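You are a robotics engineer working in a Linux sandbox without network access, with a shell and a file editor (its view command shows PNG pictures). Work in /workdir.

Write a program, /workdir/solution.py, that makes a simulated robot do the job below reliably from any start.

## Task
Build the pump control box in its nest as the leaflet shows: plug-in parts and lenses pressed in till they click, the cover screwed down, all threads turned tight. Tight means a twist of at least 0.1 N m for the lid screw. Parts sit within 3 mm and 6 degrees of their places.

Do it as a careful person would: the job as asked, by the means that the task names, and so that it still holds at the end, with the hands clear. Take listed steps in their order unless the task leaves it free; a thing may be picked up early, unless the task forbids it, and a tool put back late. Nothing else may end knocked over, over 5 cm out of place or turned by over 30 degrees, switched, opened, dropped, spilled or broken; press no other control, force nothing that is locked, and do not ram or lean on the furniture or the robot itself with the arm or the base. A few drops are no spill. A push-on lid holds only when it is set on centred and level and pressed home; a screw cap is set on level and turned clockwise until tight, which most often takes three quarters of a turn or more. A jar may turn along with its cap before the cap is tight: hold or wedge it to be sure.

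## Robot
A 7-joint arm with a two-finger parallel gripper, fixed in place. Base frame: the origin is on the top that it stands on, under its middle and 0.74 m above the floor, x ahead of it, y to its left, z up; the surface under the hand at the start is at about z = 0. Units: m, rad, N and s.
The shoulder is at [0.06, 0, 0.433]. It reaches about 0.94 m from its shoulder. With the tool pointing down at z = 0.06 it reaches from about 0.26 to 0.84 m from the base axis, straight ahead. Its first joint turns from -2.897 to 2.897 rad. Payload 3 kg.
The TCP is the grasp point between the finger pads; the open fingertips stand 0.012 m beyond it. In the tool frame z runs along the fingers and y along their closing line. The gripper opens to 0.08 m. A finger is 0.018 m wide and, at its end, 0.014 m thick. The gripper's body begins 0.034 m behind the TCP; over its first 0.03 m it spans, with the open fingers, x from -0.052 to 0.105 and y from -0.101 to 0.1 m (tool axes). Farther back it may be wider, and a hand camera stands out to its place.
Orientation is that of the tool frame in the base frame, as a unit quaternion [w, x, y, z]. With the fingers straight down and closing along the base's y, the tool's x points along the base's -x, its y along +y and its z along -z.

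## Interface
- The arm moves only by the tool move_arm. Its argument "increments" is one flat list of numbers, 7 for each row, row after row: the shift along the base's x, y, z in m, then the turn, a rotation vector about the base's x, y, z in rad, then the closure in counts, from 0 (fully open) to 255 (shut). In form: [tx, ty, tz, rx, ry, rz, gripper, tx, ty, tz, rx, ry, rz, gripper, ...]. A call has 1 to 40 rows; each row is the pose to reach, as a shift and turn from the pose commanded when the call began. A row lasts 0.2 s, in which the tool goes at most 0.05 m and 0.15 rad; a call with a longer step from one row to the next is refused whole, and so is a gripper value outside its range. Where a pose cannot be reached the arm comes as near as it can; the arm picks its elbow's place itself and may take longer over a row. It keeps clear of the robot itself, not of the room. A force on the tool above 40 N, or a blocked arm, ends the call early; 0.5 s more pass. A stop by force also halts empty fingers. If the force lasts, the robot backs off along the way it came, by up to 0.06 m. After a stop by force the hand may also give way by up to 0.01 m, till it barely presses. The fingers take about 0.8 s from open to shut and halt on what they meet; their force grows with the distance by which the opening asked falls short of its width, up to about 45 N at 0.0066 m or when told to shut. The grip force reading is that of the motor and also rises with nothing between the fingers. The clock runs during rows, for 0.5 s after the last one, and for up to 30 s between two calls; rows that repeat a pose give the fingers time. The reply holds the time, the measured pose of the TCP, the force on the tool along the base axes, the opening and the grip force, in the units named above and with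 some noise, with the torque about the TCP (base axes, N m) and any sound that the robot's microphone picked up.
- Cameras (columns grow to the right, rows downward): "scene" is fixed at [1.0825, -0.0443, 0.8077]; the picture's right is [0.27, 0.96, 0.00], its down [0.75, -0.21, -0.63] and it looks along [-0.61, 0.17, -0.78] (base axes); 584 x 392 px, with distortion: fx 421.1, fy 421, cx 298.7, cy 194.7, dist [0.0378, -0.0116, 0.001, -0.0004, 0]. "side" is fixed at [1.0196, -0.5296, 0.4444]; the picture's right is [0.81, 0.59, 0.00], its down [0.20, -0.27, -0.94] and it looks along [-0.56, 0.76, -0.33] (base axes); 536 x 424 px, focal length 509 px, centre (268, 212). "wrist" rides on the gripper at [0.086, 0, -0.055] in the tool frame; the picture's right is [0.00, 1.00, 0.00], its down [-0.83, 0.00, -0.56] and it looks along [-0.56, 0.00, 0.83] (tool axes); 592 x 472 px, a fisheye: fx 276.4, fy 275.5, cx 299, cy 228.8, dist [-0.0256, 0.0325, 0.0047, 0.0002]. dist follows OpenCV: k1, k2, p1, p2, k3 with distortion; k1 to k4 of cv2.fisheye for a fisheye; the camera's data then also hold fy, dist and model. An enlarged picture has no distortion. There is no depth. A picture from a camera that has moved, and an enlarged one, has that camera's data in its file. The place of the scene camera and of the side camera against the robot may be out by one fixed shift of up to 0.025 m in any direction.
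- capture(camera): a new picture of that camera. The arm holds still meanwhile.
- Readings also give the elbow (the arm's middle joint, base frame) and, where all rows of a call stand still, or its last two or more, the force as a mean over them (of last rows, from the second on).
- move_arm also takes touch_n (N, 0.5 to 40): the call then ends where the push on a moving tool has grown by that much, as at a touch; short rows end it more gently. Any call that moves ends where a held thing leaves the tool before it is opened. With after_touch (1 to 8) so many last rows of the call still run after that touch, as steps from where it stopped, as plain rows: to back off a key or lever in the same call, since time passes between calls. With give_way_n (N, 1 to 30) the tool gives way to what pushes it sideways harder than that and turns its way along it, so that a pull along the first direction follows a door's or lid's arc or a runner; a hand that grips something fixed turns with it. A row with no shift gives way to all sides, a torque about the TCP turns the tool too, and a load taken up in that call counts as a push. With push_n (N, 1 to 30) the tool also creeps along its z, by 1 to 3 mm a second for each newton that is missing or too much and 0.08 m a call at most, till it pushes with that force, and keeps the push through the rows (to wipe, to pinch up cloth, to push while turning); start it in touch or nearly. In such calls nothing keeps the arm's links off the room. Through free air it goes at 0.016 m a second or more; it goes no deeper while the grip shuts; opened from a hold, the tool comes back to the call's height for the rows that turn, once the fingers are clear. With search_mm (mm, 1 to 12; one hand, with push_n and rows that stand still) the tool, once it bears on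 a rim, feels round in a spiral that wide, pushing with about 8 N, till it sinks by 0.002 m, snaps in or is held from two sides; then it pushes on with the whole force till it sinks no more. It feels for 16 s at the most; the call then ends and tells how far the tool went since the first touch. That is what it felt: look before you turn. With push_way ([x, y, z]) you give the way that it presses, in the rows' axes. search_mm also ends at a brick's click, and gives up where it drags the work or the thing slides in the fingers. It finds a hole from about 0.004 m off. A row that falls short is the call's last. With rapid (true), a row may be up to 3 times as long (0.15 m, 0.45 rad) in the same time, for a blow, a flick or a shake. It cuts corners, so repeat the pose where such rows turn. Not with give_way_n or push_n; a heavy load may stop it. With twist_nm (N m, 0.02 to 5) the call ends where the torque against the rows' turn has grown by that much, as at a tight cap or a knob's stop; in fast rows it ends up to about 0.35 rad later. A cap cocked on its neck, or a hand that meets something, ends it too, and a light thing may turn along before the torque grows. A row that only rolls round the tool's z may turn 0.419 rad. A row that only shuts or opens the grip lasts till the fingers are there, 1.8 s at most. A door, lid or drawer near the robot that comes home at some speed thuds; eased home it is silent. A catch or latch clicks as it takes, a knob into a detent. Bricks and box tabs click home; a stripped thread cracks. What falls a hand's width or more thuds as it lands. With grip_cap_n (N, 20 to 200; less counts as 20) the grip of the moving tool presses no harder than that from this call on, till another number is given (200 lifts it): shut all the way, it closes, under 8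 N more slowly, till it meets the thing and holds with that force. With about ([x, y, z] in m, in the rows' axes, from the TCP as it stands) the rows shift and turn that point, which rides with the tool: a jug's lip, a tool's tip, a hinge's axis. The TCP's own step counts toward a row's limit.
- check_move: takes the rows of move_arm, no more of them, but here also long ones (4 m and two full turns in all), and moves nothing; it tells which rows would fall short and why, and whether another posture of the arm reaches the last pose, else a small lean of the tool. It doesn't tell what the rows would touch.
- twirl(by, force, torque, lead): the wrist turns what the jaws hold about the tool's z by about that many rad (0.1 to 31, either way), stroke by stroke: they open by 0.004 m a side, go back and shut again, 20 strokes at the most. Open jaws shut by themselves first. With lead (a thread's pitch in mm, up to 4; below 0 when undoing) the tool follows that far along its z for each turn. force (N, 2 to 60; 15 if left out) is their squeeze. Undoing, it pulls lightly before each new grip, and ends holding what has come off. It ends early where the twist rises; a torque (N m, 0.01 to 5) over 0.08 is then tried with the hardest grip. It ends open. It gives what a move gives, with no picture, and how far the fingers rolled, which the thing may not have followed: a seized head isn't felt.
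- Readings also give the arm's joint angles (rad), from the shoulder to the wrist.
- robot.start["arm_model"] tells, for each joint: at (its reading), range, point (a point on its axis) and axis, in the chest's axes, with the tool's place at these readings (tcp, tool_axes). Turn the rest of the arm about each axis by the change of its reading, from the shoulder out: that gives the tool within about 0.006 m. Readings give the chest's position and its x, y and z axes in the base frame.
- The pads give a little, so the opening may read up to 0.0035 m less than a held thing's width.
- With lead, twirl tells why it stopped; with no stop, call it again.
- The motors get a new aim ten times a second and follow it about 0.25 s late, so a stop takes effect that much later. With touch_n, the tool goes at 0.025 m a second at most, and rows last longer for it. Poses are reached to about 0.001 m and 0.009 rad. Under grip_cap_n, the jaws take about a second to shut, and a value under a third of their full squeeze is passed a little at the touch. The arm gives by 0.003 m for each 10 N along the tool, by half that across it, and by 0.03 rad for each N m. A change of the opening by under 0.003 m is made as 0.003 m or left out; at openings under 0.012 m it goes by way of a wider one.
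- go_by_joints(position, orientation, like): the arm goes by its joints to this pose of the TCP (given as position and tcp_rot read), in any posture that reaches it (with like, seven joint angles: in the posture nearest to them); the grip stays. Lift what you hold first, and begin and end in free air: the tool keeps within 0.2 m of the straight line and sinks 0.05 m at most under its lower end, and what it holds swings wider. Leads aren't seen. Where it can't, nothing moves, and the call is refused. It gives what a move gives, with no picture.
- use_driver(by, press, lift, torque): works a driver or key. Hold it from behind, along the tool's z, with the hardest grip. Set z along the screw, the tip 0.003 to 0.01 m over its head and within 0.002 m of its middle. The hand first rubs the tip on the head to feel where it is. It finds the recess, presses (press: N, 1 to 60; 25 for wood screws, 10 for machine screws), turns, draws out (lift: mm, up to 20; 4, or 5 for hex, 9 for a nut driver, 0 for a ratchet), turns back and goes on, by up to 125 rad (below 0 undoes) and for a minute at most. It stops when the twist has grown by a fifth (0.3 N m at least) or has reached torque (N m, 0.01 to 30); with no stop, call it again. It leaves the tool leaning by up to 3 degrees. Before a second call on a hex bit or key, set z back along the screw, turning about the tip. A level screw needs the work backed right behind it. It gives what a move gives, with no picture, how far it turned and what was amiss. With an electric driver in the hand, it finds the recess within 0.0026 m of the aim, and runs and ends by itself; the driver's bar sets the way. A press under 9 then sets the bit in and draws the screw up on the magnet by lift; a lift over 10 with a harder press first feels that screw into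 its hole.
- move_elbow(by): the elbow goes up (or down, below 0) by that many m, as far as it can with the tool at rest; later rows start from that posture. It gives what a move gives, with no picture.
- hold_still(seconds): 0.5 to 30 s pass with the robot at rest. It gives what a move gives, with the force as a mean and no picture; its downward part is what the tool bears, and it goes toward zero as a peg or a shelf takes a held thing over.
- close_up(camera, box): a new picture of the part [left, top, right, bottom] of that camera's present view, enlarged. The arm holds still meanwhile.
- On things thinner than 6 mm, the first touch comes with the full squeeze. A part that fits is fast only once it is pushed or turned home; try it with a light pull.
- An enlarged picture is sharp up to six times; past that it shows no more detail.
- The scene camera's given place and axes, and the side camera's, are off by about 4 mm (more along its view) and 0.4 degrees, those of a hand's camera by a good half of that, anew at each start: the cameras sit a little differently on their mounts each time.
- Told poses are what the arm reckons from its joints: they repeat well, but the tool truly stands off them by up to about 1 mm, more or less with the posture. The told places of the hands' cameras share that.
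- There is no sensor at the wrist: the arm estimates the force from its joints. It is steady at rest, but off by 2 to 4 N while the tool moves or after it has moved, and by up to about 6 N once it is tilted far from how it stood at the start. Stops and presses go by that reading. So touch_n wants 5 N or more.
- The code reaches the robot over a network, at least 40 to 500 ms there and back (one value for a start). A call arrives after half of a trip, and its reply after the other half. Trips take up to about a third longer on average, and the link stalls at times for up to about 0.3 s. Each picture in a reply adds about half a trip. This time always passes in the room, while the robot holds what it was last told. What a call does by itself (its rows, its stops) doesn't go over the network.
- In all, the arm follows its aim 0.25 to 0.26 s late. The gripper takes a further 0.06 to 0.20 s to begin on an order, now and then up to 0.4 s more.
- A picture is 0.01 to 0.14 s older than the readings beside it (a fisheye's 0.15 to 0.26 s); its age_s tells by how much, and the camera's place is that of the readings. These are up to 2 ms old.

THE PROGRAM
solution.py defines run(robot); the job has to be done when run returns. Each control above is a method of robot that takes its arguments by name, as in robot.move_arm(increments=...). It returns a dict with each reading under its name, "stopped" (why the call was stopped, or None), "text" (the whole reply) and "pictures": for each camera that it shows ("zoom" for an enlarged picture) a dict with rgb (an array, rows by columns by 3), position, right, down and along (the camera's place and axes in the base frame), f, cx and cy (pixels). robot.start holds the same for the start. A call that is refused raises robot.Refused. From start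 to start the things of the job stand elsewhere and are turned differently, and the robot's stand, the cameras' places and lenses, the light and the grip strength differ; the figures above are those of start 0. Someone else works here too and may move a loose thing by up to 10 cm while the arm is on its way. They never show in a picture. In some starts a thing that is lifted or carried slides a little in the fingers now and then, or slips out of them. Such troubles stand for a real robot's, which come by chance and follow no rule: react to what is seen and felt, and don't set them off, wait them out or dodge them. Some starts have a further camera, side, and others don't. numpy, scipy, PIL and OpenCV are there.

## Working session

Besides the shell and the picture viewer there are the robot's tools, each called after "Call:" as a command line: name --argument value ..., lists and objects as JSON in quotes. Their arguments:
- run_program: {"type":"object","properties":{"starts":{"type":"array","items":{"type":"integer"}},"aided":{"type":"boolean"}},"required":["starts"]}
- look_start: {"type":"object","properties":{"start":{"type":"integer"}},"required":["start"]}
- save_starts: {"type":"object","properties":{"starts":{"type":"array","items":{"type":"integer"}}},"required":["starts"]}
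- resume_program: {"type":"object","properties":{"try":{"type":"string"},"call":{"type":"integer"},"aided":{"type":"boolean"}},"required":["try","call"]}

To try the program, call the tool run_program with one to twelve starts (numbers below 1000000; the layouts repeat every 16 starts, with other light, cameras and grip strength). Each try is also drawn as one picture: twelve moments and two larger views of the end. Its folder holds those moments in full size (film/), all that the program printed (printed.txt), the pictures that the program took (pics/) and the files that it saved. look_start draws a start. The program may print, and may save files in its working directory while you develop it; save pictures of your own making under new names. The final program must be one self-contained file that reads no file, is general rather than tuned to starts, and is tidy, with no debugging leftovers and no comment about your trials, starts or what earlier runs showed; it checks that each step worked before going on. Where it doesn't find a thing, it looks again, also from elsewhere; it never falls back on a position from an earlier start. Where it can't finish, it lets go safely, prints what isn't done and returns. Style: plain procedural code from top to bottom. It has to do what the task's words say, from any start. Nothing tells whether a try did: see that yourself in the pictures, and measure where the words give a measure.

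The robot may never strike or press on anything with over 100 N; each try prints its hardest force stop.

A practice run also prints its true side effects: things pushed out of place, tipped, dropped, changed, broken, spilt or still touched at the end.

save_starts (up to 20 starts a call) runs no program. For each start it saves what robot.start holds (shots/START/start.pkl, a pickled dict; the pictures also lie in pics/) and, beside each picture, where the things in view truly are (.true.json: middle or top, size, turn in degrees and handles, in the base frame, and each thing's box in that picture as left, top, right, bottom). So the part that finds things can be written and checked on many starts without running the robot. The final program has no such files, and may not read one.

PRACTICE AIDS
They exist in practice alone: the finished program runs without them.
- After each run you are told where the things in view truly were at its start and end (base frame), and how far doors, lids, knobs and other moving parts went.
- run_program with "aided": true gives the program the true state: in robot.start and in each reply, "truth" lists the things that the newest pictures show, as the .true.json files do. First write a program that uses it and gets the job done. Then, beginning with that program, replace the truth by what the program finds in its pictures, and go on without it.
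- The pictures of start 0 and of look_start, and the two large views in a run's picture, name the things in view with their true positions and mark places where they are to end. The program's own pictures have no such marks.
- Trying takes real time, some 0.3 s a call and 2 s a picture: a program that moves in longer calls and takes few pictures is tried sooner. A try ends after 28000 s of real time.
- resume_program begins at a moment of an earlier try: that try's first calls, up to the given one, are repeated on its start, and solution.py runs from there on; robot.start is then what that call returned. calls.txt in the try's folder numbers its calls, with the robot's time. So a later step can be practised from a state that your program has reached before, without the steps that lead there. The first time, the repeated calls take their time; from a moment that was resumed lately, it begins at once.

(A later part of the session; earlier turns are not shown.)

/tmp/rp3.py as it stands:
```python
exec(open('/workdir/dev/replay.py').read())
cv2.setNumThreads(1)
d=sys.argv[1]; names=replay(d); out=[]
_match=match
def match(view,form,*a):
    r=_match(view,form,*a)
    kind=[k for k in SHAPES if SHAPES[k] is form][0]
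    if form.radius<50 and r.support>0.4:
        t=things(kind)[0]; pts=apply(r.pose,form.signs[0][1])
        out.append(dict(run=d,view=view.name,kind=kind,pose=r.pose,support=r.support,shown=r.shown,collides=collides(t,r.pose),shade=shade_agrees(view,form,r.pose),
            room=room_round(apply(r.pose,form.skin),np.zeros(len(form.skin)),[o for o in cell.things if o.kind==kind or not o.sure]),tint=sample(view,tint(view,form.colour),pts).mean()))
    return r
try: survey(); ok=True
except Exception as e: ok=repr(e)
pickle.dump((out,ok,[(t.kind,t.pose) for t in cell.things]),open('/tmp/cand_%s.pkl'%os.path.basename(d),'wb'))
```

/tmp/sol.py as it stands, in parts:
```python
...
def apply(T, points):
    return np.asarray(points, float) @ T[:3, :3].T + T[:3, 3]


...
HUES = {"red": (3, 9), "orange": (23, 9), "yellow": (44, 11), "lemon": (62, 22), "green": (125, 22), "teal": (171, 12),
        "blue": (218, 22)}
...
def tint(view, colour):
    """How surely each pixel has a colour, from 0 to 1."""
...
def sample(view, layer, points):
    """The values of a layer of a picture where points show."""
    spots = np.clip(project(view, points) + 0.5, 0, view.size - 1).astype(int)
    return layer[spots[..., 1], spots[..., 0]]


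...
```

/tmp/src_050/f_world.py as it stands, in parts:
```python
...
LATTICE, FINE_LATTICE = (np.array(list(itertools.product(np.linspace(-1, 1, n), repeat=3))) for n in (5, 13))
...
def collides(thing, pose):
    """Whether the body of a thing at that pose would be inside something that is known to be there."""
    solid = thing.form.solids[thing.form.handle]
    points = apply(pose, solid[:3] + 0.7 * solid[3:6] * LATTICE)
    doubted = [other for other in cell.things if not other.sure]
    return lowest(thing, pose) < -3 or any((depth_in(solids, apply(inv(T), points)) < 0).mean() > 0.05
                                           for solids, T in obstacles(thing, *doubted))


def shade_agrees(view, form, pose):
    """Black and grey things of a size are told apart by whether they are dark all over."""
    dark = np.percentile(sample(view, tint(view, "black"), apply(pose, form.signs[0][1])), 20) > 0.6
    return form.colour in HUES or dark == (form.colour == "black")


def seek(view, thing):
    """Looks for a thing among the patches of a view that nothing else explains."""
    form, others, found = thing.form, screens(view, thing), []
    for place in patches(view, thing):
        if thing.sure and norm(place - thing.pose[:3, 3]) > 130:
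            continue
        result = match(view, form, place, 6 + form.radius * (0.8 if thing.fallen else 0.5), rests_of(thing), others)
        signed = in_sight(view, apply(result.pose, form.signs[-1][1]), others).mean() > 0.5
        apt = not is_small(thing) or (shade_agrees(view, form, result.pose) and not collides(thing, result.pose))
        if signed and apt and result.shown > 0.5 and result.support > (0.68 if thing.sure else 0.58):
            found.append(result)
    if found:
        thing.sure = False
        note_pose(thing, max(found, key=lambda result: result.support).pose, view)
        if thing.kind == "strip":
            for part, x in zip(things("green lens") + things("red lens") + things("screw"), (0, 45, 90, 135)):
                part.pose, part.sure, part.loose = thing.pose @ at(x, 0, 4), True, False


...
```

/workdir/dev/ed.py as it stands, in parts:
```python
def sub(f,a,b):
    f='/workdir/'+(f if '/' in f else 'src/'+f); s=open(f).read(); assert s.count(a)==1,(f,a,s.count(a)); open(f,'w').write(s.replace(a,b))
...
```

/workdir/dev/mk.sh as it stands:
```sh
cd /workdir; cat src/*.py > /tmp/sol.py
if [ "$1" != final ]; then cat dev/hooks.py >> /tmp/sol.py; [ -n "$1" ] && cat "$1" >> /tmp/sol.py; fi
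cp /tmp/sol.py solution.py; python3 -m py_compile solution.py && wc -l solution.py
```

```bash
cd /workdir; cp -r src /tmp/src_051; python3 - <<'E'
exec(open('/workdir/dev/ed.py').read())
sub('f_world.py','''    """Whether the body of a thing at that pose would be inside something that is known to be there."""
    solid = thing.form.solids[thing.form.handle]
    points = apply(pose, solid[:3] + 0.7 * solid[3:6] * LATTICE)
''','''    """Whether a thing at that pose would be inside something that is known to be there.

    Of a fallen thing only the body counts, since its foot may be in a seat.
    """
    parts = thing.form.solids[[thing.form.handle]] if thing.fallen else thing.form.solids
    points = apply(pose, np.vstack([solid[:3] + 0.7 * solid[3:6] * LATTICE for solid in parts]))
''')
sub('f_world.py','''def shade_agrees(view, form, pose):
    """Black and grey things of a size are told apart by whether they are dark all over."""
    dark = np.percentile(sample(view, tint(view, "black"), apply(pose, form.signs[0][1])), 20) > 0.6
    return form.colour in HUES or dark == (form.colour == "black")
''','''def shade_agrees(view, thing, pose):
    """Black and grey things of a size are told apart by whether they are dark all over. On the bare bench they have no hue."""
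    colour, points = thing.form.colour, apply(pose, thing.form.signs[0][1])
    dark = np.percentile(sample(view, tint(view, "black"), points), 20) > 0.6
    plain = thing.fallen or sample(view, tint(view, colour), points).mean() > 0.65
    return colour in HUES or (plain and dark == (colour == "black"))
''')
sub('f_world.py','shade_agrees(view, form, result.pose)','shade_agrees(view, thing, result.pose)')
E
diff -r /tmp/src_051 src; sed -i 's/shade_agrees(view,form,r.pose)/shade_agrees(view,t,r.pose)/' /tmp/rp3.py; mkdir -p /tmp/old; mv /tmp/cand_* /tmp/old/; export OMP_NUM_THREADS=1 OPENBLAS_NUM_THREADS=1; time (ls -d runs/050_start114 runs/050_start123 runs/051_start12[5689] runs/051_start13[05] | timeout 550 xargs -P 2 -n1 python3 /tmp/rp3.py); python3 /tmp/an.py
```

```text
diff -r /tmp/src_051/f_world.py src/f_world.py
169,171c169,174
<     """Whether the body of a thing at that pose would be inside something that is known to be there."""
<     solid = thing.form.solids[thing.form.handle]
<     points = apply(pose, solid[:3] + 0.7 * solid[3:6] * LATTICE)
---
>     """Whether a thing at that pose would be inside something that is known to be there.
> 
>     Of a fallen thing only the body counts, since its foot may be in a seat.
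>     """
>     parts = thing.form.solids[[thing.form.handle]] if thing.fallen else thing.form.solids
>     points = apply(pose, np.vstack([solid[:3] + 0.7 * solid[3:6] * LATTICE for solid in parts]))
177,180c180,185
< def shade_agrees(view, form, pose):
<     """Black and grey things of a size are told apart by whether they are dark all over."""
<     dark = np.percentile(sample(view, tint(view, "black"), apply(pose, form.signs[0][1])), 20) > 0.6
<     return form.colour in HUES or dark == (form.colour == "black")
---
> def shade_agrees(view, thing, pose):
>     """Black and grey things of a size are told apart by whether they are dark all over. On the bare bench they have no hue."""
>     colour, points = thing.form.colour, apply(pose, thing.form.signs[0][1])
>     dark = np.percentile(sample(view, tint(view, "black"), points), 20) > 0.6
>     plain = thing.fallen or sample(view, tint(view, colour), points).mean() > 0.65
>     return colour in HUES or (plain and dark == (colour == "black"))
191c196
<         apt = not is_small(thing) or (shade_agrees(view, form, result.pose) and not collides(thing, result.pose))
---
>         apt = not is_small(thing) or (shade_agrees(view, thing, result.pose) and not collides(thing, result.pose))
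/tmp/cand_051_start135.pkl Impasse('nowhere to be seen: relay, fuse, grommet, grommet, capacitor, sensor plug')
OFF /tmp/cand_051_start135.pkl fuse 8 [739. 165.   0. 144.]
capacitor true 8 support [0.73 0.78 0.86] tint [1. 1. 1.] room [15.05 15.45]
fuse true 24 support [0.73 0.75 0.83] tint [0.79 0.79 0.85] room [14.36 22.73]
    false 051_start135 280_zoom [739. 165.   0. 144.] 0.50 room 30.0 tint 0.88 fuse 8
grommet true 47 support [0.5  0.71 0.76] tint [1. 1. 1.] room [22.28 26.14]
    false 051_start135 256_zoom [790. 142.   0. 132.] 0.50 room 30.0 tint 1.00 fuse 37
    false 051_start135 256_zoom [790. 142.   0. 132.] 0.50 room 30.0 tint 1.00 fuse 37
    false 051_start135 280_zoom [752. 145.   0.  14.] 0.51 room 2.9 tint 0.87 sensor plug 2
    false 051_start135 280_zoom [752. 145.   0.  14.] 0.51 room 2.9 tint 0.87 sensor plug 2
mains plug true 9 support [0.71 0.72 0.83] tint [1. 1. 1.] room [24.28 24.37]
module true 11 support [0.59 0.6  0.88] tint [0.68 0.95 1.  ] room [21.44 28.7 ]
motor plug true 11 support [0.55 0.57 0.71] tint [0.69 0.71 0.77] room [11.2  11.61]
relay true 12 support [0.48 0.48 0.73] tint [0.83 0.87 0.91] room [19.1  20.06]
sensor plug true 10 support [0.55 0.55 0.75] tint [1. 1. 1.] room [10.96 11.17]
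    false 050_start114 037_zoom [623. 138.   0.  99.] 0.58 room 30.0 tint 0.94 module 17
    false 051_start130 039_zoom [622. 137.   0. 101.] 0.53 room 30.0 tint 0.90 module 16
    false 051_start135 263_zoom [396. 392.   0. 162.] 0.51 room 9.8 tint 0.99 board 204
real	2m23.833s
user	3m59.257s
sys	0m1.571s
```

```bash
cd /workdir; sh dev/mk.sh final; cp solution.py /tmp/final_053.py; md5sum solution.py; awk 'length>140' solution.py | wc -l
```

```text
1891 solution.py
9f6072534c956a3667f4306d6f412e12  solution.py
1
```

Call:
run_program --starts '[135]'

```text
start 135: the program ran to its end; ended at 1257 s after 722 calls; force stops 0; side effects: none; picture: runs/053_start135/film.png
truly, at the start (base frame, m): cable grommet middle [0.335, 0.146, 0.009], turned -10.0 degrees; cable grommet middle [0.318, 0.102, 0.009], turned 12.0 degrees; cable grommet middle [0.228, 0.086, 0.009], turned 21.0 degrees; control board middle [0.214, 0.299, 0.014], turned 2.0 degrees; control box cover middle [-0.01, 0.375, 0.029], turned -21.0 degrees; mains plug middle [0.604, 0.132, 0.013], turned 14.0 degrees; motor plug middle [0.673, 0.167, 0.013], turned -10.0 degrees; sensor plug middle [0.751, 0.143, 0.013], turned -2.0 degrees; fuse carrier middle [0.824, 0.158, 0.012], turned -21.0 degrees; fuse carrier middle [0.74, 0.173, 0.012], turned 11.0 degrees; motor relay middle [0.544, 0.112, 0.018], turned 24.0 degrees; program module middle [0.684, 0.24, 0.016], turned -19.0 degrees; plug-in capacitor middle [0.781, 0.247, 0.022], turned -32.0 degrees; green lamp lens middle [0.625, 0.3, 0.014], turned 0.0 degrees; red lamp lens middle [0.67, 0.3, 0.014], turned 0.0 degrees; lid screw middle [0.715, 0.3, 0.016], turned 0.0 degrees
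truly, at the end (base frame, m): cable grommet middle [0.404, 0.191, 0.023], turned 0.0 degrees; cable grommet middle [0.45, 0.191, 0.023], turned 0.0 degrees; cable grommet middle [0.496, 0.191, 0.023], turned -180.0 degrees; control board middle [0.449, 0.274, 0.034], turned 0.0 degrees; control box cover middle [0.45, 0.265, 0.061], turned 0.0 degrees; mains plug middle [0.404, 0.234, 0.035], turned 0.0 degrees; motor plug middle [0.449, 0.234, 0.035], turned 0.0 degrees; sensor plug middle [0.496, 0.234, 0.035], turned 0.0 degrees; fuse carrier middle [0.496, 0.27, 0.034], turned 0.0 degrees; fuse carrier middle [0.404, 0.27, 0.034], turned -180.0 degrees; motor relay middle [0.496, 0.308, 0.04], turned 0.0 degrees; program module middle [0.45, 0.31, 0.038], turned 0.0 degrees; plug-in capacitor middle [0.403, 0.306, 0.044], turned -13.0 degrees; green lamp lens middle [0.424, 0.217, 0.078], turned 1.0 degrees; red lamp lens middle [0.476, 0.218, 0.078], turned 2.0 degrees; lid screw middle [0.364, 0.265, 0.066], turned 1.0 degrees
The box is built.
```

```bash
cd /workdir; cat runs/053_start135/printed.txt
```

```text
The box is built.
```

```bash
cd /workdir; awk 'length>130 {print FILENAME": "FNR": "length": "$0}' src/*.py; grep -n -i -E "open\(|pickle|debug|trial|start [0-9]|TODO" solution.py; python3 -m pyflakes solution.py 2>/dev/null
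```

```text
src/e_fit.py: 232: 135:     shifts = np.array([shift for shift in itertools.product(np.linspace(-reach, reach, count), repeat=3) if norm(shift) < 1.1 * reach])
src/f_world.py: 273: 135:         return fit(views, form, laid_flat(thing, best.pose, floor), (4, 4, slack, 0, 0, 4), (2, 1, 0.6, 0.6), screens(views[0], thing))
src/f_world.py: 295: 142:         return borne and result.support > min(form.likeness + 0.08 * voids, 0.72) and result.shown > 0.35 and not collides(thing, result.pose)
src/g_plan.py: 181: 133:                 if (abs(aside) > 0.31 * length + 4.5 * (not upright) + 6 * (askew and not skew) or width * abs(np.tan(skew)) > length
src/g_plan.py: 211: 131:     """Free places on the bench in front of the nest: first those that are near, new to the thing, and roomy for a leaning hand."""
src/g_plan.py: 281: 135:     postures = [1] if thing.kind == "screw" else [wanted for wanted in (now - 1, now, now + 1) if 0 <= wanted <= 2 and is_small(thing)]
src/h_job.py: 31: 135:     result = max((fit(views, cell.base.form, cell.base.pose @ at(0, 0, 0, turn), (5, 5, 0.3, 0, 0, 3), (9, 6, 4, 3, 2, 1, 1, 0.6, 0.6),
src/h_job.py: 122: 135:     faces = [(heading(thing.pose[:3, :3] @ axis), apply(thing.pose, handle[:3] + handle[3:6] * (Z - axis))) for axis in (X, Y, -X, -Y)]
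```

View /workdir/runs/053_start135/film.png

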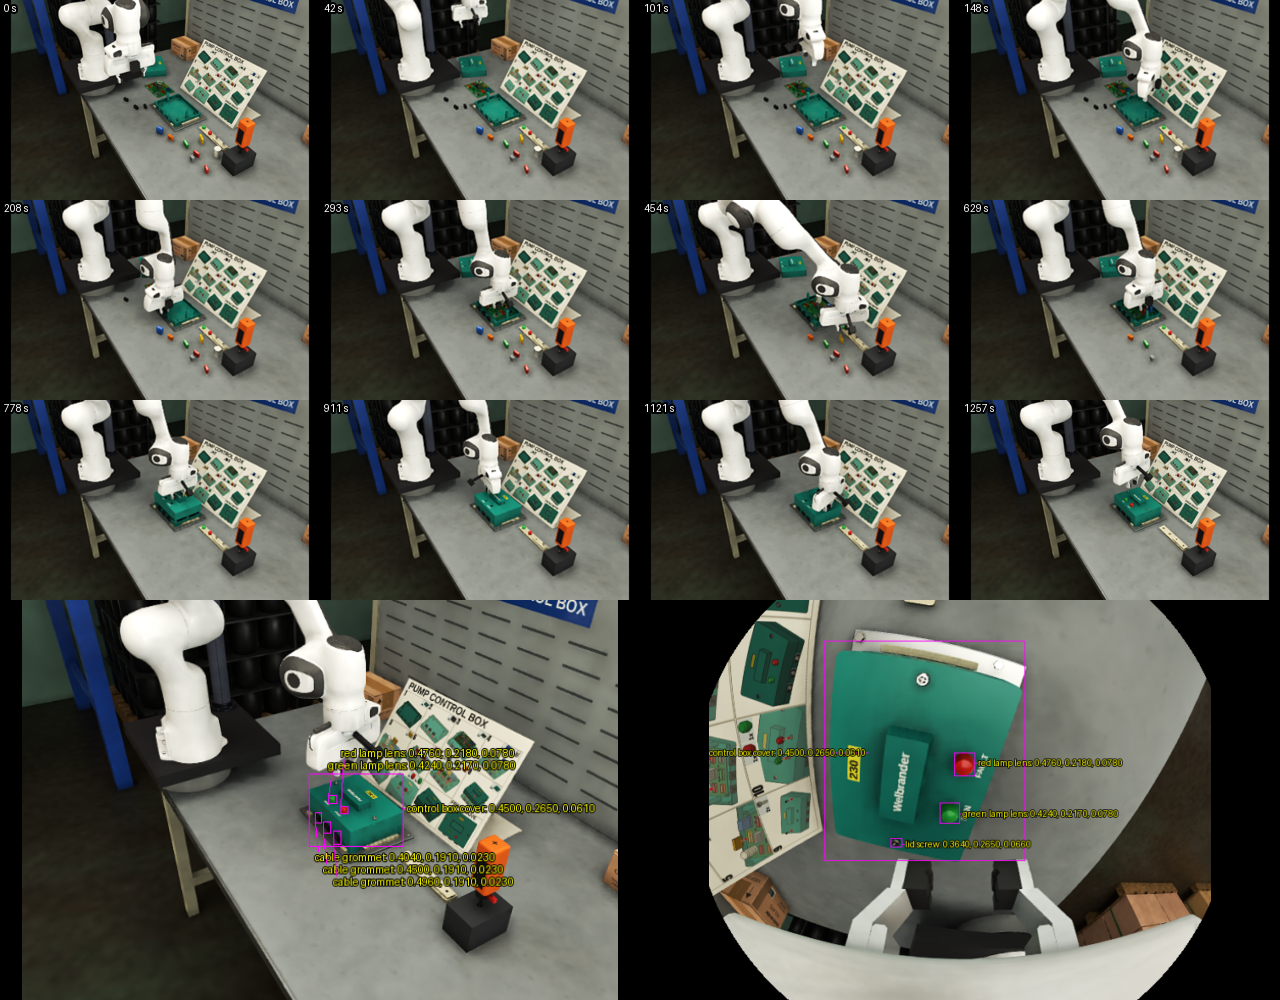

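Call:
run_program --starts '[136,137,138,139,140,141,142,143,144,145,146,147]'

```text
start 136: the program ran to its end; ended at 1347 s after 788 calls; force stops 0; side effects: none; picture: runs/054_start136/film.png
truly, at the start (base frame, m): cable grommet middle [0.293, -0.174, 0.009], turned -65.0 degrees; cable grommet middle [0.248, -0.069, 0.009], turned -49.0 degrees; cable grommet middle [0.255, 0.043, 0.009], turned -3.0 degrees; control board middle [0.364, 0.073, 0.014], turned -52.0 degrees; control box cover middle [0.261, 0.265, 0.029], turned -41.0 degrees; mains plug middle [0.507, -0.338, 0.013], turned -34.0 degrees; motor plug middle [0.551, -0.365, 0.013], turned -30.0 degrees; sensor plug middle [0.734, -0.363, 0.013], turned -23.0 degrees; fuse carrier middle [0.629, -0.459, 0.012], turned -88.0 degrees; fuse carrier middle [0.719, -0.414, 0.012], turned -9.0 degrees; motor relay middle [0.478, -0.292, 0.018], turned -43.0 degrees; program module middle [0.647, -0.302, 0.016], turned -25.0 degrees; plug-in capacitor middle [0.711, -0.204, 0.022], turned -32.0 degrees; green lamp lens middle [0.654, -0.23, 0.014], turned -45.0 degrees; red lamp lens middle [0.686, -0.261, 0.014], turned -45.0 degrees; lid screw middle [0.718, -0.293, 0.016], turned -45.0 degrees
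truly, at the end (base frame, m): cable grommet middle [0.419, -0.151, 0.023], turned -45.0 degrees; cable grommet middle [0.452, -0.184, 0.023], turned -45.0 degrees; cable grommet middle [0.485, -0.216, 0.023], turned 135.0 degrees; control board middle [0.511, -0.125, 0.034], turned -45.0 degrees; control box cover middle [0.505, -0.131, 0.061], turned -45.0 degrees; mains plug middle [0.45, -0.121, 0.035], turned -45.0 degrees; motor plug middle [0.483, -0.153, 0.035], turned -45.0 degrees; sensor plug middle [0.515, -0.186, 0.035], turned -45.0 degrees; fuse carrier middle [0.541, -0.161, 0.034], turned -45.0 degrees; fuse carrier middle [0.475, -0.095, 0.034], turned -45.0 degrees; motor relay middle [0.567, -0.134, 0.04], turned -45.0 degrees; program module middle [0.536, -0.1, 0.038], turned -45.0 degrees; plug-in capacitor middle [0.501, -0.07, 0.044], turned -35.0 degrees; green lamp lens middle [0.453, -0.146, 0.078], turned -44.0 degrees; red lamp lens middle [0.489, -0.183, 0.078], turned -44.0 degrees; lid screw middle [0.444, -0.07, 0.066], turned -37.0 degrees
screw: stopped in row 4: the held thing left the tool; the commanded pose is now the measured one
The box is built.

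start 137: the program ran to its end; ended at 1338 s after 713 calls; force stops 1, the hardest at 40 N; side effects: none; picture: runs/054_start137/film.png
truly, at the start (base frame, m): cable grommet middle [0.268, 0.185, 0.009], turned -31.0 degrees; cable grommet middle [0.327, 0.115, 0.009], turned -20.0 degrees; cable grommet middle [0.213, 0.103, 0.009], turned -8.0 degrees; control board middle [0.201, 0.287, 0.014], turned -12.0 degrees; control box cover middle [-0.012, 0.269, 0.029], turned 7.0 degrees; mains plug middle [0.647, 0.182, 0.013], turned -17.0 degrees; motor plug middle [0.586, 0.055, 0.013], turned -30.0 degrees; sensor plug middle [0.74, 0.264, 0.013], turned -3.0 degrees; fuse carrier middle [0.721, 0.134, 0.012], turned -24.0 degrees; fuse carrier middle [0.845, 0.185, 0.012], turned 18.0 degrees; motor relay middle [0.622, 0.231, 0.018], turned 7.0 degrees; program module middle [0.742, 0.232, 0.016], turned 1.0 degrees; plug-in capacitor middle [0.789, 0.357, 0.022], turned 6.0 degrees; green lamp lens middle [0.625, 0.3, 0.014], turned 0.0 degrees; red lamp lens middle [0.67, 0.3, 0.014], turned 0.0 degrees; lid screw middle [0.715, 0.3, 0.016], turned 0.0 degrees
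truly, at the end (base frame, m): cable grommet middle [0.45, 0.191, 0.023], turned 0.0 degrees; cable grommet middle [0.404, 0.191, 0.023], turned 0.0 degrees; cable grommet middle [0.496, 0.191, 0.023], turned 180.0 degrees; control board middle [0.45, 0.274, 0.034], turned 0.0 degrees; control box cover middle [0.45, 0.265, 0.061], turned 0.0 degrees; mains plug middle [0.404, 0.234, 0.035], turned 0.0 degrees; motor plug middle [0.45, 0.234, 0.035], turned 0.0 degrees; sensor plug middle [0.496, 0.234, 0.035], turned 0.0 degrees; fuse carrier middle [0.495, 0.27, 0.034], turned 0.0 degrees; fuse carrier middle [0.404, 0.269, 0.034], turned -180.0 degrees; motor relay middle [0.496, 0.308, 0.04], turned 0.0 degrees; program module middle [0.45, 0.31, 0.038], turned 0.0 degrees; green lamp lens middle [0.424, 0.217, 0.078], turned 1.0 degrees; red lamp lens middle [0.476, 0.217, 0.078], turned 0.0 degrees; lid screw middle [0.364, 0.265, 0.066], turned 5.0 degrees; lid screw middle [0.536, 0.265, 0.066], turned -15.0 degrees
The box is built.

start 138: the program ran to its end; ended at 1817 s after 829 calls; force stops 0; side effects: none; picture: runs/054_start138/film.png
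truly, at the start (base frame, m): cable grommet middle [0.337, 0.103, 0.009], turned 12.0 degrees; cable grommet middle [0.208, 0.143, 0.009], turned -31.0 degrees; cable grommet middle [0.194, 0.09, 0.009], turned 24.0 degrees; control board middle [0.212, 0.276, 0.014], turned 8.0 degrees; control box cover middle [-0.038, 0.345, 0.029], turned 11.0 degrees; mains plug middle [0.517, 0.142, 0.013], turned 12.0 degrees; motor plug middle [0.584, 0.067, 0.013], turned 26.0 degrees; sensor plug middle [0.636, 0.12, 0.013], turned 31.0 degrees; fuse carrier middle [0.739, 0.101, 0.012], turned -38.0 degrees; fuse carrier middle [0.87, 0.184, 0.012], turned -24.0 degrees; motor relay middle [0.61, 0.234, 0.018], turned -26.0 degrees; program module middle [0.684, 0.149, 0.016], turned 19.0 degrees; plug-in capacitor middle [0.793, 0.352, 0.022], turned -8.0 degrees; green lamp lens middle [0.625, 0.3, 0.014], turned 0.0 degrees; red lamp lens middle [0.67, 0.3, 0.014], turned 0.0 degrees; lid screw middle [0.715, 0.3, 0.016], turned 0.0 degrees
truly, at the end (base frame, m): cable grommet middle [0.404, 0.191, 0.023], turned 0.0 degrees; cable grommet middle [0.45, 0.191, 0.023], turned 0.0 degrees; cable grommet middle [0.496, 0.191, 0.023], turned 0.0 degrees; control board middle [0.45, 0.273, 0.034], turned 0.0 degrees; control box cover middle [0.45, 0.265, 0.061], turned 0.0 degrees; mains plug middle [0.404, 0.233, 0.035], turned 0.0 degrees; motor plug middle [0.45, 0.233, 0.035], turned 0.0 degrees; sensor plug middle [0.496, 0.233, 0.035], turned 0.0 degrees; fuse carrier middle [0.496, 0.269, 0.034], turned 0.0 degrees; fuse carrier middle [0.404, 0.269, 0.034], turned -180.0 degrees; motor relay middle [0.496, 0.307, 0.04], turned 0.0 degrees; program module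 middle [0.45, 0.309, 0.038], turned 0.0 degrees; plug-in capacitor middle [0.404, 0.305, 0.044], turned -27.0 degrees; green lamp lens middle [0.424, 0.217, 0.078], turned 0.0 degrees; red lamp lens middle [0.476, 0.217, 0.078], turned 1.0 degrees; lid screw middle [0.364, 0.265, 0.066], turned 8.0 degrees
grommet: the fingers have not found it
board: it is not in its seat
The box is built.

start 139: the program ran to its end; ended at 1234 s after 708 calls; force stops 0; side effects: none; picture: runs/054_start139/film.png
truly, at the start (base frame, m): cable grommet middle [0.281, 0.125, 0.009], turned -25.0 degrees; cable grommet middle [0.237, 0.062, 0.009], turned -19.0 degrees; cable grommet middle [0.18, 0.093, 0.009], turned -25.0 degrees; control board middle [0.222, 0.303, 0.014], turned -1.0 degrees; control box cover middle [-0.008, 0.364, 0.029], turned 18.0 degrees; mains plug middle [0.606, 0.155, 0.013], turned -20.0 degrees; motor plug middle [0.636, 0.258, 0.013], turned 20.0 degrees; sensor plug middle [0.712, 0.139, 0.013], turned -22.0 degrees; fuse carrier middle [0.72, 0.232, 0.012], turned 20.0 degrees; fuse carrier middle [0.804, 0.193, 0.012], turned -23.0 degrees; motor relay middle [0.569, 0.114, 0.018], turned -22.0 degrees; program module middle [0.671, 0.178, 0.016], turned -15.0 degrees; plug-in capacitor middle [0.729, 0.346, 0.022], turned 35.0 degrees; green lamp lens middle [0.625, 0.3, 0.014], turned 0.0 degrees; red lamp lens middle [0.67, 0.3, 0.014], turned 0.0 degrees; lid screw middle [0.715, 0.3, 0.016], turned 0.0 degrees
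truly, at the end (base frame, m): cable grommet middle [0.404, 0.191, 0.023], turned 0.0 degrees; cable grommet middle [0.45, 0.191, 0.023], turned 0.0 degrees; cable grommet middle [0.496, 0.191, 0.023], turned 0.0 degrees; control board middle [0.45, 0.273, 0.034], turned 0.0 degrees; control box cover middle [0.45, 0.265, 0.061], turned 0.0 degrees; mains plug middle [0.404, 0.233, 0.035], turned 0.0 degrees; motor plug middle [0.45, 0.233, 0.035], turned 0.0 degrees; sensor plug middle [0.496, 0.234, 0.035], turned 0.0 degrees; fuse carrier middle [0.496, 0.27, 0.035], turned 0.0 degrees; fuse carrier middle [0.404, 0.269, 0.034], turned -1.0 degrees; motor relay middle [0.496, 0.307, 0.04], turned 1.0 degrees; program module middle [0.45, 0.309, 0.038], turned 0.0 degrees; plug-in capacitor middle [0.404, 0.305, 0.044], turned 54.0 degrees; green lamp lens middle [0.424, 0.217, 0.078], turned 1.0 degrees; red lamp lens middle [0.476, 0.217, 0.078], turned 1.0 degrees; lid screw middle [0.364, 0.265, 0.066], turned 4.0 degrees
cover: stopped in row 8: the held thing left the tool; the commanded pose is now the measured one
The box is built.

start 140: the program ran to its end; ended at 1642 s after 799 calls; force stops 0; side effects: none; picture: runs/054_start140/film.png
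truly, at the start (base frame, m): cable grommet middle [0.351, 0.127, 0.009], turned -4.0 degrees; cable grommet middle [0.234, 0.156, 0.009], turned 20.0 degrees; cable grommet middle [0.274, 0.081, 0.009], turned 10.0 degrees; control board middle [0.212, 0.284, 0.014], turned -9.0 degrees; control box cover middle [-0.009, 0.318, 0.029], turned 12.0 degrees; mains plug middle [0.565, 0.071, 0.013], turned 17.0 degrees; motor plug middle [0.616, 0.056, 0.013], turned 0.0 degrees; sensor plug middle [0.709, 0.215, 0.013], turned -27.0 degrees; fuse carrier middle [0.714, 0.068, 0.012], turned -19.0 degrees; fuse carrier middle [0.864, 0.174, 0.012], turned -7.0 degrees; motor relay middle [0.626, 0.144, 0.018], turned 31.0 degrees; program module middle [0.613, 0.235, 0.016], turned -15.0 degrees; plug-in capacitor middle [0.757, 0.12, 0.022], turned -24.0 degrees; green lamp lens middle [0.625, 0.3, 0.014], turned 0.0 degrees; red lamp lens middle [0.671, 0.3, 0.014], turned 1.0 degrees; lid screw middle [0.715, 0.3, 0.016], turned 0.0 degrees
truly, at the end (base frame, m): cable grommet middle [0.404, 0.19, 0.023], turned 0.0 degrees; cable grommet middle [0.496, 0.19, 0.023], turned -180.0 degrees; cable grommet middle [0.45, 0.19, 0.023], turned 0.0 degrees; control board middle [0.45, 0.273, 0.034], turned 0.0 degrees; control box cover middle [0.449, 0.265, 0.061], turned 0.0 degrees; mains plug middle [0.404, 0.233, 0.035], turned 0.0 degrees; motor plug middle [0.45, 0.233, 0.035], turned 0.0 degrees; sensor plug middle [0.496, 0.233, 0.035], turned 0.0 degrees; fuse carrier middle [0.496, 0.269, 0.035], turned -180.0 degrees; fuse carrier middle [0.404, 0.269, 0.034], turned -180.0 degrees; motor relay middle [0.495, 0.307, 0.04], turned 0.0 degrees; program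 module middle [0.45, 0.309, 0.038], turned 0.0 degrees; plug-in capacitor middle [0.403, 0.305, 0.044], turned 7.0 degrees; green lamp lens middle [0.423, 0.217, 0.078], turned 1.0 degrees; red lamp lens middle [0.475, 0.217, 0.078], turned -1.0 degrees; lid screw middle [0.364, 0.265, 0.066], turned 0.0 degrees
fuse: stopped in row 8: the held thing left the tool; the commanded pose is now the measured one
The box is built.

start 141: the program ran to its end; ended at 1581 s after 842 calls; force stops 0; side effects: none; picture: runs/054_start141/film.png
truly, at the start (base frame, m): cable grommet middle [0.291, 0.109, 0.009], turned 29.0 degrees; cable grommet middle [0.336, 0.127, 0.009], turned -12.0 degrees; cable grommet middle [0.204, 0.1, 0.009], turned 41.0 degrees; control board middle [0.203, 0.305, 0.014], turned -2.0 degrees; control box cover middle [-0.039, 0.303, 0.029], turned 26.0 degrees; mains plug middle [0.537, 0.075, 0.013], turned -1.0 degrees; motor plug middle [0.596, 0.091, 0.013], turned -14.0 degrees; sensor plug middle [0.671, 0.263, 0.013], turned 32.0 degrees; fuse carrier middle [0.701, 0.052, 0.012], turned 26.0 degrees; fuse carrier middle [0.878, 0.187, 0.012], turned 8.0 degrees; motor relay middle [0.606, 0.355, 0.018], turned 13.0 degrees; program module middle [0.73, 0.352, 0.016], turned 17.0 degrees; plug-in capacitor middle [0.776, 0.148, 0.022], turned 0.0 degrees; green lamp lens middle [0.625, 0.3, 0.014], turned 0.0 degrees; red lamp lens middle [0.67, 0.3, 0.014], turned 0.0 degrees; lid screw middle [0.715, 0.3, 0.016], turned 0.0 degrees
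truly, at the end (base frame, m): cable grommet middle [0.45, 0.19, 0.023], turned 0.0 degrees; cable grommet middle [0.403, 0.19, 0.023], turned 0.0 degrees; cable grommet middle [0.496, 0.19, 0.023], turned -1.0 degrees; control board middle [0.45, 0.273, 0.034], turned 0.0 degrees; control box cover middle [0.45, 0.264, 0.061], turned 0.0 degrees; mains plug middle [0.404, 0.233, 0.035], turned 0.0 degrees; motor plug middle [0.45, 0.233, 0.035], turned 0.0 degrees; sensor plug middle [0.496, 0.233, 0.035], turned 0.0 degrees; fuse carrier middle [0.496, 0.269, 0.034], turned 0.0 degrees; fuse carrier middle [0.404, 0.269, 0.034], turned 180.0 degrees; motor relay middle [0.496, 0.307, 0.04], turned 0.0 degrees; plug-in capacitor middle [0.404, 0.305, 0.044], turned 29.0 degrees; green lamp lens middle [0.423, 0.217, 0.078], turned 0.0 degrees; red lamp lens middle [0.475, 0.216, 0.078], turned 3.0 degrees; lid screw middle [0.364, 0.265, 0.066], turned -1.0 degrees; lid screw middle [0.536, 0.265, 0.066], turned -16.0 degrees
fuse: stopped in row 5: the held thing left the tool; the commanded pose is now the measured one
The box is built.

start 142: the program ran to its end; ended at 1523 s after 727 calls; force stops 0; side effects: none; picture: runs/054_start142/film.png
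truly, at the start (base frame, m): cable grommet middle [0.24, -0.146, 0.009], turned -32.0 degrees; cable grommet middle [0.217, 0.048, 0.009], turned -56.0 degrees; cable grommet middle [0.357, 0.094, 0.009], turned -13.0 degrees; control board middle [0.245, 0.14, 0.014], turned -43.0 degrees; control box cover middle [0.137, 0.33, 0.029], turned -60.0 degrees; mains plug middle [0.489, -0.251, 0.013], turned -34.0 degrees; motor plug middle [0.554, -0.179, 0.013], turned -54.0 degrees; sensor plug middle [0.481, -0.311, 0.013], turned -55.0 degrees; fuse carrier middle [0.664, -0.3, 0.012], turned -76.0 degrees; fuse carrier middle [0.711, -0.419, 0.012], turned -35.0 degrees; motor relay middle [0.377, -0.211, 0.018], turned -65.0 degrees; program module middle [0.539, -0.215, 0.016], turned -20.0 degrees; plug-in capacitor middle [0.535, -0.343, 0.022], turned -42.0 degrees; green lamp lens middle [0.583, -0.159, 0.014], turned -45.0 degrees; red lamp lens middle [0.615, -0.191, 0.014], turned -45.0 degrees; lid screw middle [0.647, -0.222, 0.016], turned -45.0 degrees
truly, at the end (base frame, m): cable grommet middle [0.349, -0.08, 0.023], turned -45.0 degrees; cable grommet middle [0.414, -0.146, 0.023], turned -45.0 degrees; cable grommet middle [0.381, -0.113, 0.023], turned -45.0 degrees; control board middle [0.439, -0.055, 0.034], turned -45.0 degrees; control box cover middle [0.434, -0.06, 0.061], turned -45.0 degrees; mains plug middle [0.378, -0.05, 0.035], turned -45.0 degrees; motor plug middle [0.411, -0.083, 0.035], turned -45.0 degrees; sensor plug middle [0.443, -0.115, 0.035], turned -45.0 degrees; fuse carrier middle [0.469, -0.09, 0.034], turned 135.0 degrees; fuse carrier middle [0.404, -0.025, 0.035], turned 135.0 degrees; motor relay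 middle [0.496, -0.063, 0.04], turned -46.0 degrees; program module middle [0.465, -0.029, 0.039], turned -45.0 degrees; plug-in capacitor middle [0.429, 0.0, 0.044], turned -6.0 degrees; green lamp lens middle [0.382, -0.076, 0.078], turned -44.0 degrees; red lamp lens middle [0.418, -0.112, 0.078], turned -44.0 degrees; lid screw middle [0.373, 0.001, 0.066], turned -44.0 degrees
The box is built.

start 143: the program ran to its end; ended at 1405 s after 785 calls; force stops 0; side effects: none; picture: runs/054_start143/film.png
truly, at the start (base frame, m): cable grommet middle [0.281, -0.086, 0.009], turned -33.0 degrees; cable grommet middle [0.23, -0.057, 0.009], turned -58.0 degrees; cable grommet middle [0.227, 0.022, 0.009], turned -45.0 degrees; control board middle [0.338, 0.077, 0.014], turned -36.0 degrees; control box cover middle [0.23, 0.266, 0.029], turned -50.0 degrees; mains plug middle [0.404, -0.299, 0.013], turned -48.0 degrees; motor plug middle [0.451, -0.371, 0.013], turned -50.0 degrees; sensor plug middle [0.637, -0.36, 0.013], turned -52.0 degrees; fuse carrier middle [0.667, -0.504, 0.012], turned -72.0 degrees; fuse carrier middle [0.607, -0.462, 0.012], turned -40.0 degrees; motor relay middle [0.606, -0.272, 0.018], turned -43.0 degrees; program module middle [0.768, -0.24, 0.016], turned -9.0 degrees; plug-in capacitor middle [0.714, -0.367, 0.022], turned -41.0 degrees; green lamp lens middle [0.654, -0.23, 0.014], turned -45.0 degrees; red lamp lens middle [0.686, -0.261, 0.014], turned -45.0 degrees; lid screw middle [0.718, -0.293, 0.016], turned -45.0 degrees
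truly, at the end (base frame, m): cable grommet middle [0.42, -0.15, 0.023], turned -45.0 degrees; cable grommet middle [0.452, -0.183, 0.023], turned -45.0 degrees; cable grommet middle [0.485, -0.216, 0.023], turned -45.0 degrees; control board middle [0.512, -0.124, 0.034], turned -45.0 degrees; control box cover middle [0.506, -0.13, 0.061], turned -45.0 degrees; mains plug middle [0.451, -0.12, 0.035], turned -45.0 degrees; motor plug middle [0.483, -0.153, 0.035], turned -45.0 degrees; sensor plug middle [0.516, -0.185, 0.035], turned -45.0 degrees; fuse carrier middle [0.476, -0.094, 0.034], turned -45.0 degrees; fuse carrier middle [0.541, -0.16, 0.034], turned -45.0 degrees; motor relay middle [0.568, -0.133, 0.04], turned -46.0 degrees; program module middle [0.537, -0.099, 0.038], turned -45.0 degrees; plug-in capacitor middle [0.502, -0.069, 0.044], turned -16.0 degrees; green lamp lens middle [0.453, -0.146, 0.078], turned -46.0 degrees; red lamp lens middle [0.49, -0.182, 0.078], turned -45.0 degrees; lid screw middle [0.445, -0.069, 0.066], turned -44.0 degrees
The box is built.

start 144: the program ran to its end; ended at 1344 s after 758 calls; force stops 0; side effects: none; picture: runs/054_start144/film.png
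truly, at the start (base frame, m): cable grommet middle [0.391, 0.08, 0.009], turned -12.0 degrees; cable grommet middle [0.252, 0.163, 0.009], turned 11.0 degrees; cable grommet middle [0.177, 0.058, 0.009], turned 27.0 degrees; control board middle [0.207, 0.342, 0.014], turned -4.0 degrees; control box cover middle [-0.039, 0.327, 0.029], turned 10.0 degrees; mains plug middle [0.649, 0.135, 0.013], turned 36.0 degrees; motor plug middle [0.575, 0.079, 0.013], turned 10.0 degrees; sensor plug middle [0.754, 0.242, 0.013], turned 25.0 degrees; fuse carrier middle [0.792, 0.14, 0.012], turned 3.0 degrees; fuse carrier middle [0.86, 0.191, 0.012], turned -24.0 degrees; motor relay middle [0.637, 0.234, 0.018], turned 24.0 degrees; program module middle [0.576, 0.142, 0.016], turned -30.0 degrees; plug-in capacitor middle [0.727, 0.13, 0.022], turned -1.0 degrees; green lamp lens middle [0.625, 0.3, 0.014], turned 0.0 degrees; red lamp lens middle [0.67, 0.3, 0.014], turned 0.0 degrees; lid screw middle [0.715, 0.3, 0.016], turned 0.0 degrees
truly, at the end (base frame, m): cable grommet middle [0.403, 0.19, 0.023], turned 0.0 degrees; cable grommet middle [0.449, 0.19, 0.023], turned 0.0 degrees; cable grommet middle [0.496, 0.19, 0.023], turned 0.0 degrees; control board middle [0.449, 0.273, 0.034], turned 0.0 degrees; control box cover middle [0.45, 0.265, 0.061], turned 0.0 degrees; mains plug middle [0.404, 0.233, 0.035], turned 0.0 degrees; motor plug middle [0.449, 0.233, 0.035], turned 0.0 degrees; sensor plug middle [0.495, 0.233, 0.035], turned 0.0 degrees; fuse carrier middle [0.495, 0.269, 0.034], turned 0.0 degrees; fuse carrier middle [0.404, 0.269, 0.035], turned 0.0 degrees; motor relay middle [0.495, 0.307, 0.04], turned 0.0 degrees; program module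 middle [0.449, 0.309, 0.038], turned 0.0 degrees; plug-in capacitor middle [0.403, 0.305, 0.044], turned 25.0 degrees; green lamp lens middle [0.424, 0.216, 0.078], turned 1.0 degrees; red lamp lens middle [0.476, 0.217, 0.078], turned 0.0 degrees; lid screw middle [0.364, 0.265, 0.066], turned 3.0 degrees
The box is built.

start 145: the program ran to its end; ended at 1582 s after 714 calls; force stops 0; side effects: none; picture: runs/054_start145/film.png
truly, at the start (base frame, m): cable grommet middle [0.322, -0.048, 0.009], turned -58.0 degrees; cable grommet middle [0.276, -0.046, 0.009], turned -36.0 degrees; cable grommet middle [0.291, 0.029, 0.009], turned -1.0 degrees; control board middle [0.383, 0.078, 0.014], turned -39.0 degrees; control box cover middle [0.245, 0.284, 0.029], turned -37.0 degrees; mains plug middle [0.609, -0.278, 0.013], turned -3.0 degrees; motor plug middle [0.448, -0.347, 0.013], turned -40.0 degrees; sensor plug middle [0.597, -0.476, 0.013], turned -50.0 degrees; fuse carrier middle [0.561, -0.494, 0.012], turned -87.0 degrees; fuse carrier middle [0.709, -0.452, 0.012], turned -59.0 degrees; motor relay middle [0.438, -0.283, 0.018], turned -38.0 degrees; program module middle [0.5, -0.336, 0.016], turned -25.0 degrees; plug-in capacitor middle [0.732, -0.244, 0.022], turned -75.0 degrees; green lamp lens middle [0.654, -0.23, 0.014], turned -45.0 degrees; red lamp lens middle [0.686, -0.262, 0.014], turned -45.0 degrees; lid screw middle [0.718, -0.293, 0.016], turned -45.0 degrees
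truly, at the end (base frame, m): cable grommet middle [0.421, -0.151, 0.023], turned -45.0 degrees; cable grommet middle [0.454, -0.184, 0.023], turned -46.0 degrees; cable grommet middle [0.486, -0.216, 0.023], turned 135.0 degrees; control board middle [0.512, -0.125, 0.034], turned -45.0 degrees; control box cover middle [0.506, -0.131, 0.061], turned -45.0 degrees; mains plug middle [0.451, -0.121, 0.035], turned -45.0 degrees; motor plug middle [0.483, -0.153, 0.035], turned -45.0 degrees; sensor plug middle [0.516, -0.186, 0.035], turned -45.0 degrees; fuse carrier middle [0.542, -0.161, 0.035], turned -45.0 degrees; fuse carrier middle [0.477, -0.096, 0.034], turned 135.0 degrees; motor relay middle [0.568, -0.134, 0.04], turned -45.0 degrees; program module middle [0.537, -0.1, 0.038], turned -45.0 degrees; plug-in capacitor middle [0.502, -0.07, 0.044], turned -64.0 degrees; green lamp lens middle [0.454, -0.147, 0.078], turned -44.0 degrees; red lamp lens middle [0.491, -0.183, 0.078], turned -44.0 degrees; lid screw middle [0.445, -0.07, 0.066], turned -40.0 degrees
The box is built.

start 146: the program ran to its end; ended at 1435 s after 681 calls; force stops 0; side effects: none; picture: runs/054_start146/film.png
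truly, at the start (base frame, m): cable grommet middle [0.401, 0.135, 0.009], turned -35.0 degrees; cable grommet middle [0.255, 0.172, 0.009], turned 11.0 degrees; cable grommet middle [0.191, 0.127, 0.009], turned -12.0 degrees; control board middle [0.232, 0.275, 0.014], turned 0.0 degrees; control box cover middle [0.008, 0.404, 0.029], turned 12.0 degrees; mains plug middle [0.611, 0.164, 0.013], turned -24.0 degrees; motor plug middle [0.668, 0.192, 0.013], turned 26.0 degrees; sensor plug middle [0.628, 0.05, 0.013], turned -16.0 degrees; fuse carrier middle [0.684, 0.123, 0.012], turned 16.0 degrees; fuse carrier middle [0.844, 0.099, 0.012], turned 18.0 degrees; motor relay middle [0.607, 0.252, 0.018], turned -11.0 degrees; program module middle [0.614, 0.124, 0.016], turned 9.0 degrees; plug-in capacitor middle [0.76, 0.23, 0.022], turned -16.0 degrees; green lamp lens middle [0.625, 0.3, 0.014], turned 0.0 degrees; red lamp lens middle [0.67, 0.3, 0.014], turned 0.0 degrees; lid screw middle [0.715, 0.3, 0.016], turned 0.0 degrees
truly, at the end (base frame, m): cable grommet middle [0.404, 0.191, 0.023], turned 0.0 degrees; cable grommet middle [0.45, 0.191, 0.023], turned 0.0 degrees; cable grommet middle [0.496, 0.191, 0.023], turned 0.0 degrees; control board middle [0.45, 0.274, 0.034], turned 0.0 degrees; control box cover middle [0.45, 0.266, 0.061], turned 0.0 degrees; mains plug middle [0.405, 0.234, 0.035], turned 0.0 degrees; motor plug middle [0.45, 0.234, 0.035], turned 0.0 degrees; sensor plug middle [0.496, 0.234, 0.035], turned 0.0 degrees; fuse carrier middle [0.496, 0.27, 0.035], turned 0.0 degrees; fuse carrier middle [0.404, 0.27, 0.034], turned 180.0 degrees; motor relay middle [0.496, 0.308, 0.04], turned 0.0 degrees; program module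 middle [0.45, 0.31, 0.038], turned 0.0 degrees; plug-in capacitor middle [0.404, 0.306, 0.044], turned 10.0 degrees; green lamp lens middle [0.424, 0.218, 0.078], turned 1.0 degrees; red lamp lens middle [0.476, 0.218, 0.078], turned -1.0 degrees; lid screw middle [0.364, 0.265, 0.066], turned 9.0 degrees
The box is built.

start 147: the program ran to its end; ended at 1251 s after 676 calls; force stops 0; side effects: none; picture: runs/054_start147/film.png
truly, at the start (base frame, m): cable grommet middle [0.331, 0.12, 0.009], turned -1.0 degrees; cable grommet middle [0.262, 0.087, 0.009], turned -30.0 degrees; cable grommet middle [0.222, 0.139, 0.009], turned -12.0 degrees; control board middle [0.212, 0.284, 0.014], turned -11.0 degrees; control box cover middle [-0.023, 0.39, 0.029], turned 24.0 degrees; mains plug middle [0.648, 0.156, 0.013], turned -4.0 degrees; motor plug middle [0.624, 0.107, 0.013], turned -19.0 degrees; sensor plug middle [0.751, 0.213, 0.013], turned 6.0 degrees; fuse carrier middle [0.724, 0.13, 0.012], turned -35.0 degrees; fuse carrier middle [0.851, 0.092, 0.012], turned 39.0 degrees; motor relay middle [0.628, 0.258, 0.018], turned -24.0 degrees; program module middle [0.699, 0.247, 0.016], turned 33.0 degrees; plug-in capacitor middle [0.782, 0.128, 0.022], turned -25.0 degrees; green lamp lens middle [0.625, 0.3, 0.014], turned 0.0 degrees; red lamp lens middle [0.67, 0.3, 0.014], turned 0.0 degrees; lid screw middle [0.715, 0.3, 0.016], turned 0.0 degrees
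truly, at the end (base frame, m): cable grommet middle [0.403, 0.19, 0.023], turned 0.0 degrees; cable grommet middle [0.45, 0.19, 0.023], turned 0.0 degrees; cable grommet middle [0.495, 0.19, 0.023], turned 180.0 degrees; control board middle [0.449, 0.272, 0.034], turned 0.0 degrees; control box cover middle [0.45, 0.265, 0.061], turned 0.0 degrees; mains plug middle [0.403, 0.232, 0.035], turned 0.0 degrees; motor plug middle [0.449, 0.232, 0.035], turned 0.0 degrees; sensor plug middle [0.495, 0.232, 0.035], turned 0.0 degrees; fuse carrier middle [0.495, 0.268, 0.034], turned 0.0 degrees; fuse carrier middle [0.403, 0.268, 0.034], turned 0.0 degrees; motor relay middle [0.495, 0.306, 0.04], turned 0.0 degrees; program module middle [0.449, 0.308, 0.039], turned 0.0 degrees; plug-in capacitor middle [0.403, 0.304, 0.044], turned 10.0 degrees; green lamp lens middle [0.424, 0.217, 0.078], turned 0.0 degrees; red lamp lens middle [0.476, 0.217, 0.078], turned 3.0 degrees; lid screw middle [0.364, 0.265, 0.066], turned 1.0 degrees
The box is built.
```

```bash
cd /workdir; md5sum solution.py; for d in runs/054_start*; do echo "== $d"; cut -c1-110 $d/printed.txt; done
```

```text
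9f6072534c956a3667f4306d6f412e12  solution.py
== runs/054_start136
screw: stopped in row 4: the held thing left the tool; the commanded pose is now the measured one
The box is built.
== runs/054_start137
The box is built.
== runs/054_start138
grommet: the fingers have not found it
board: it is not in its seat
The box is built.
== runs/054_start139
cover: stopped in row 8: the held thing left the tool; the commanded pose is now the measured one
The box is built.
== runs/054_start140
fuse: stopped in row 8: the held thing left the tool; the commanded pose is now the measured one
The box is built.
== runs/054_start141
fuse: stopped in row 5: the held thing left the tool; the commanded pose is now the measured one
The box is built.
== runs/054_start142
The box is built.
== runs/054_start143
The box is built.
== runs/054_start144
The box is built.
== runs/054_start145
The box is built.
== runs/054_start146
The box is built.
== runs/054_start147
The box is built.
```

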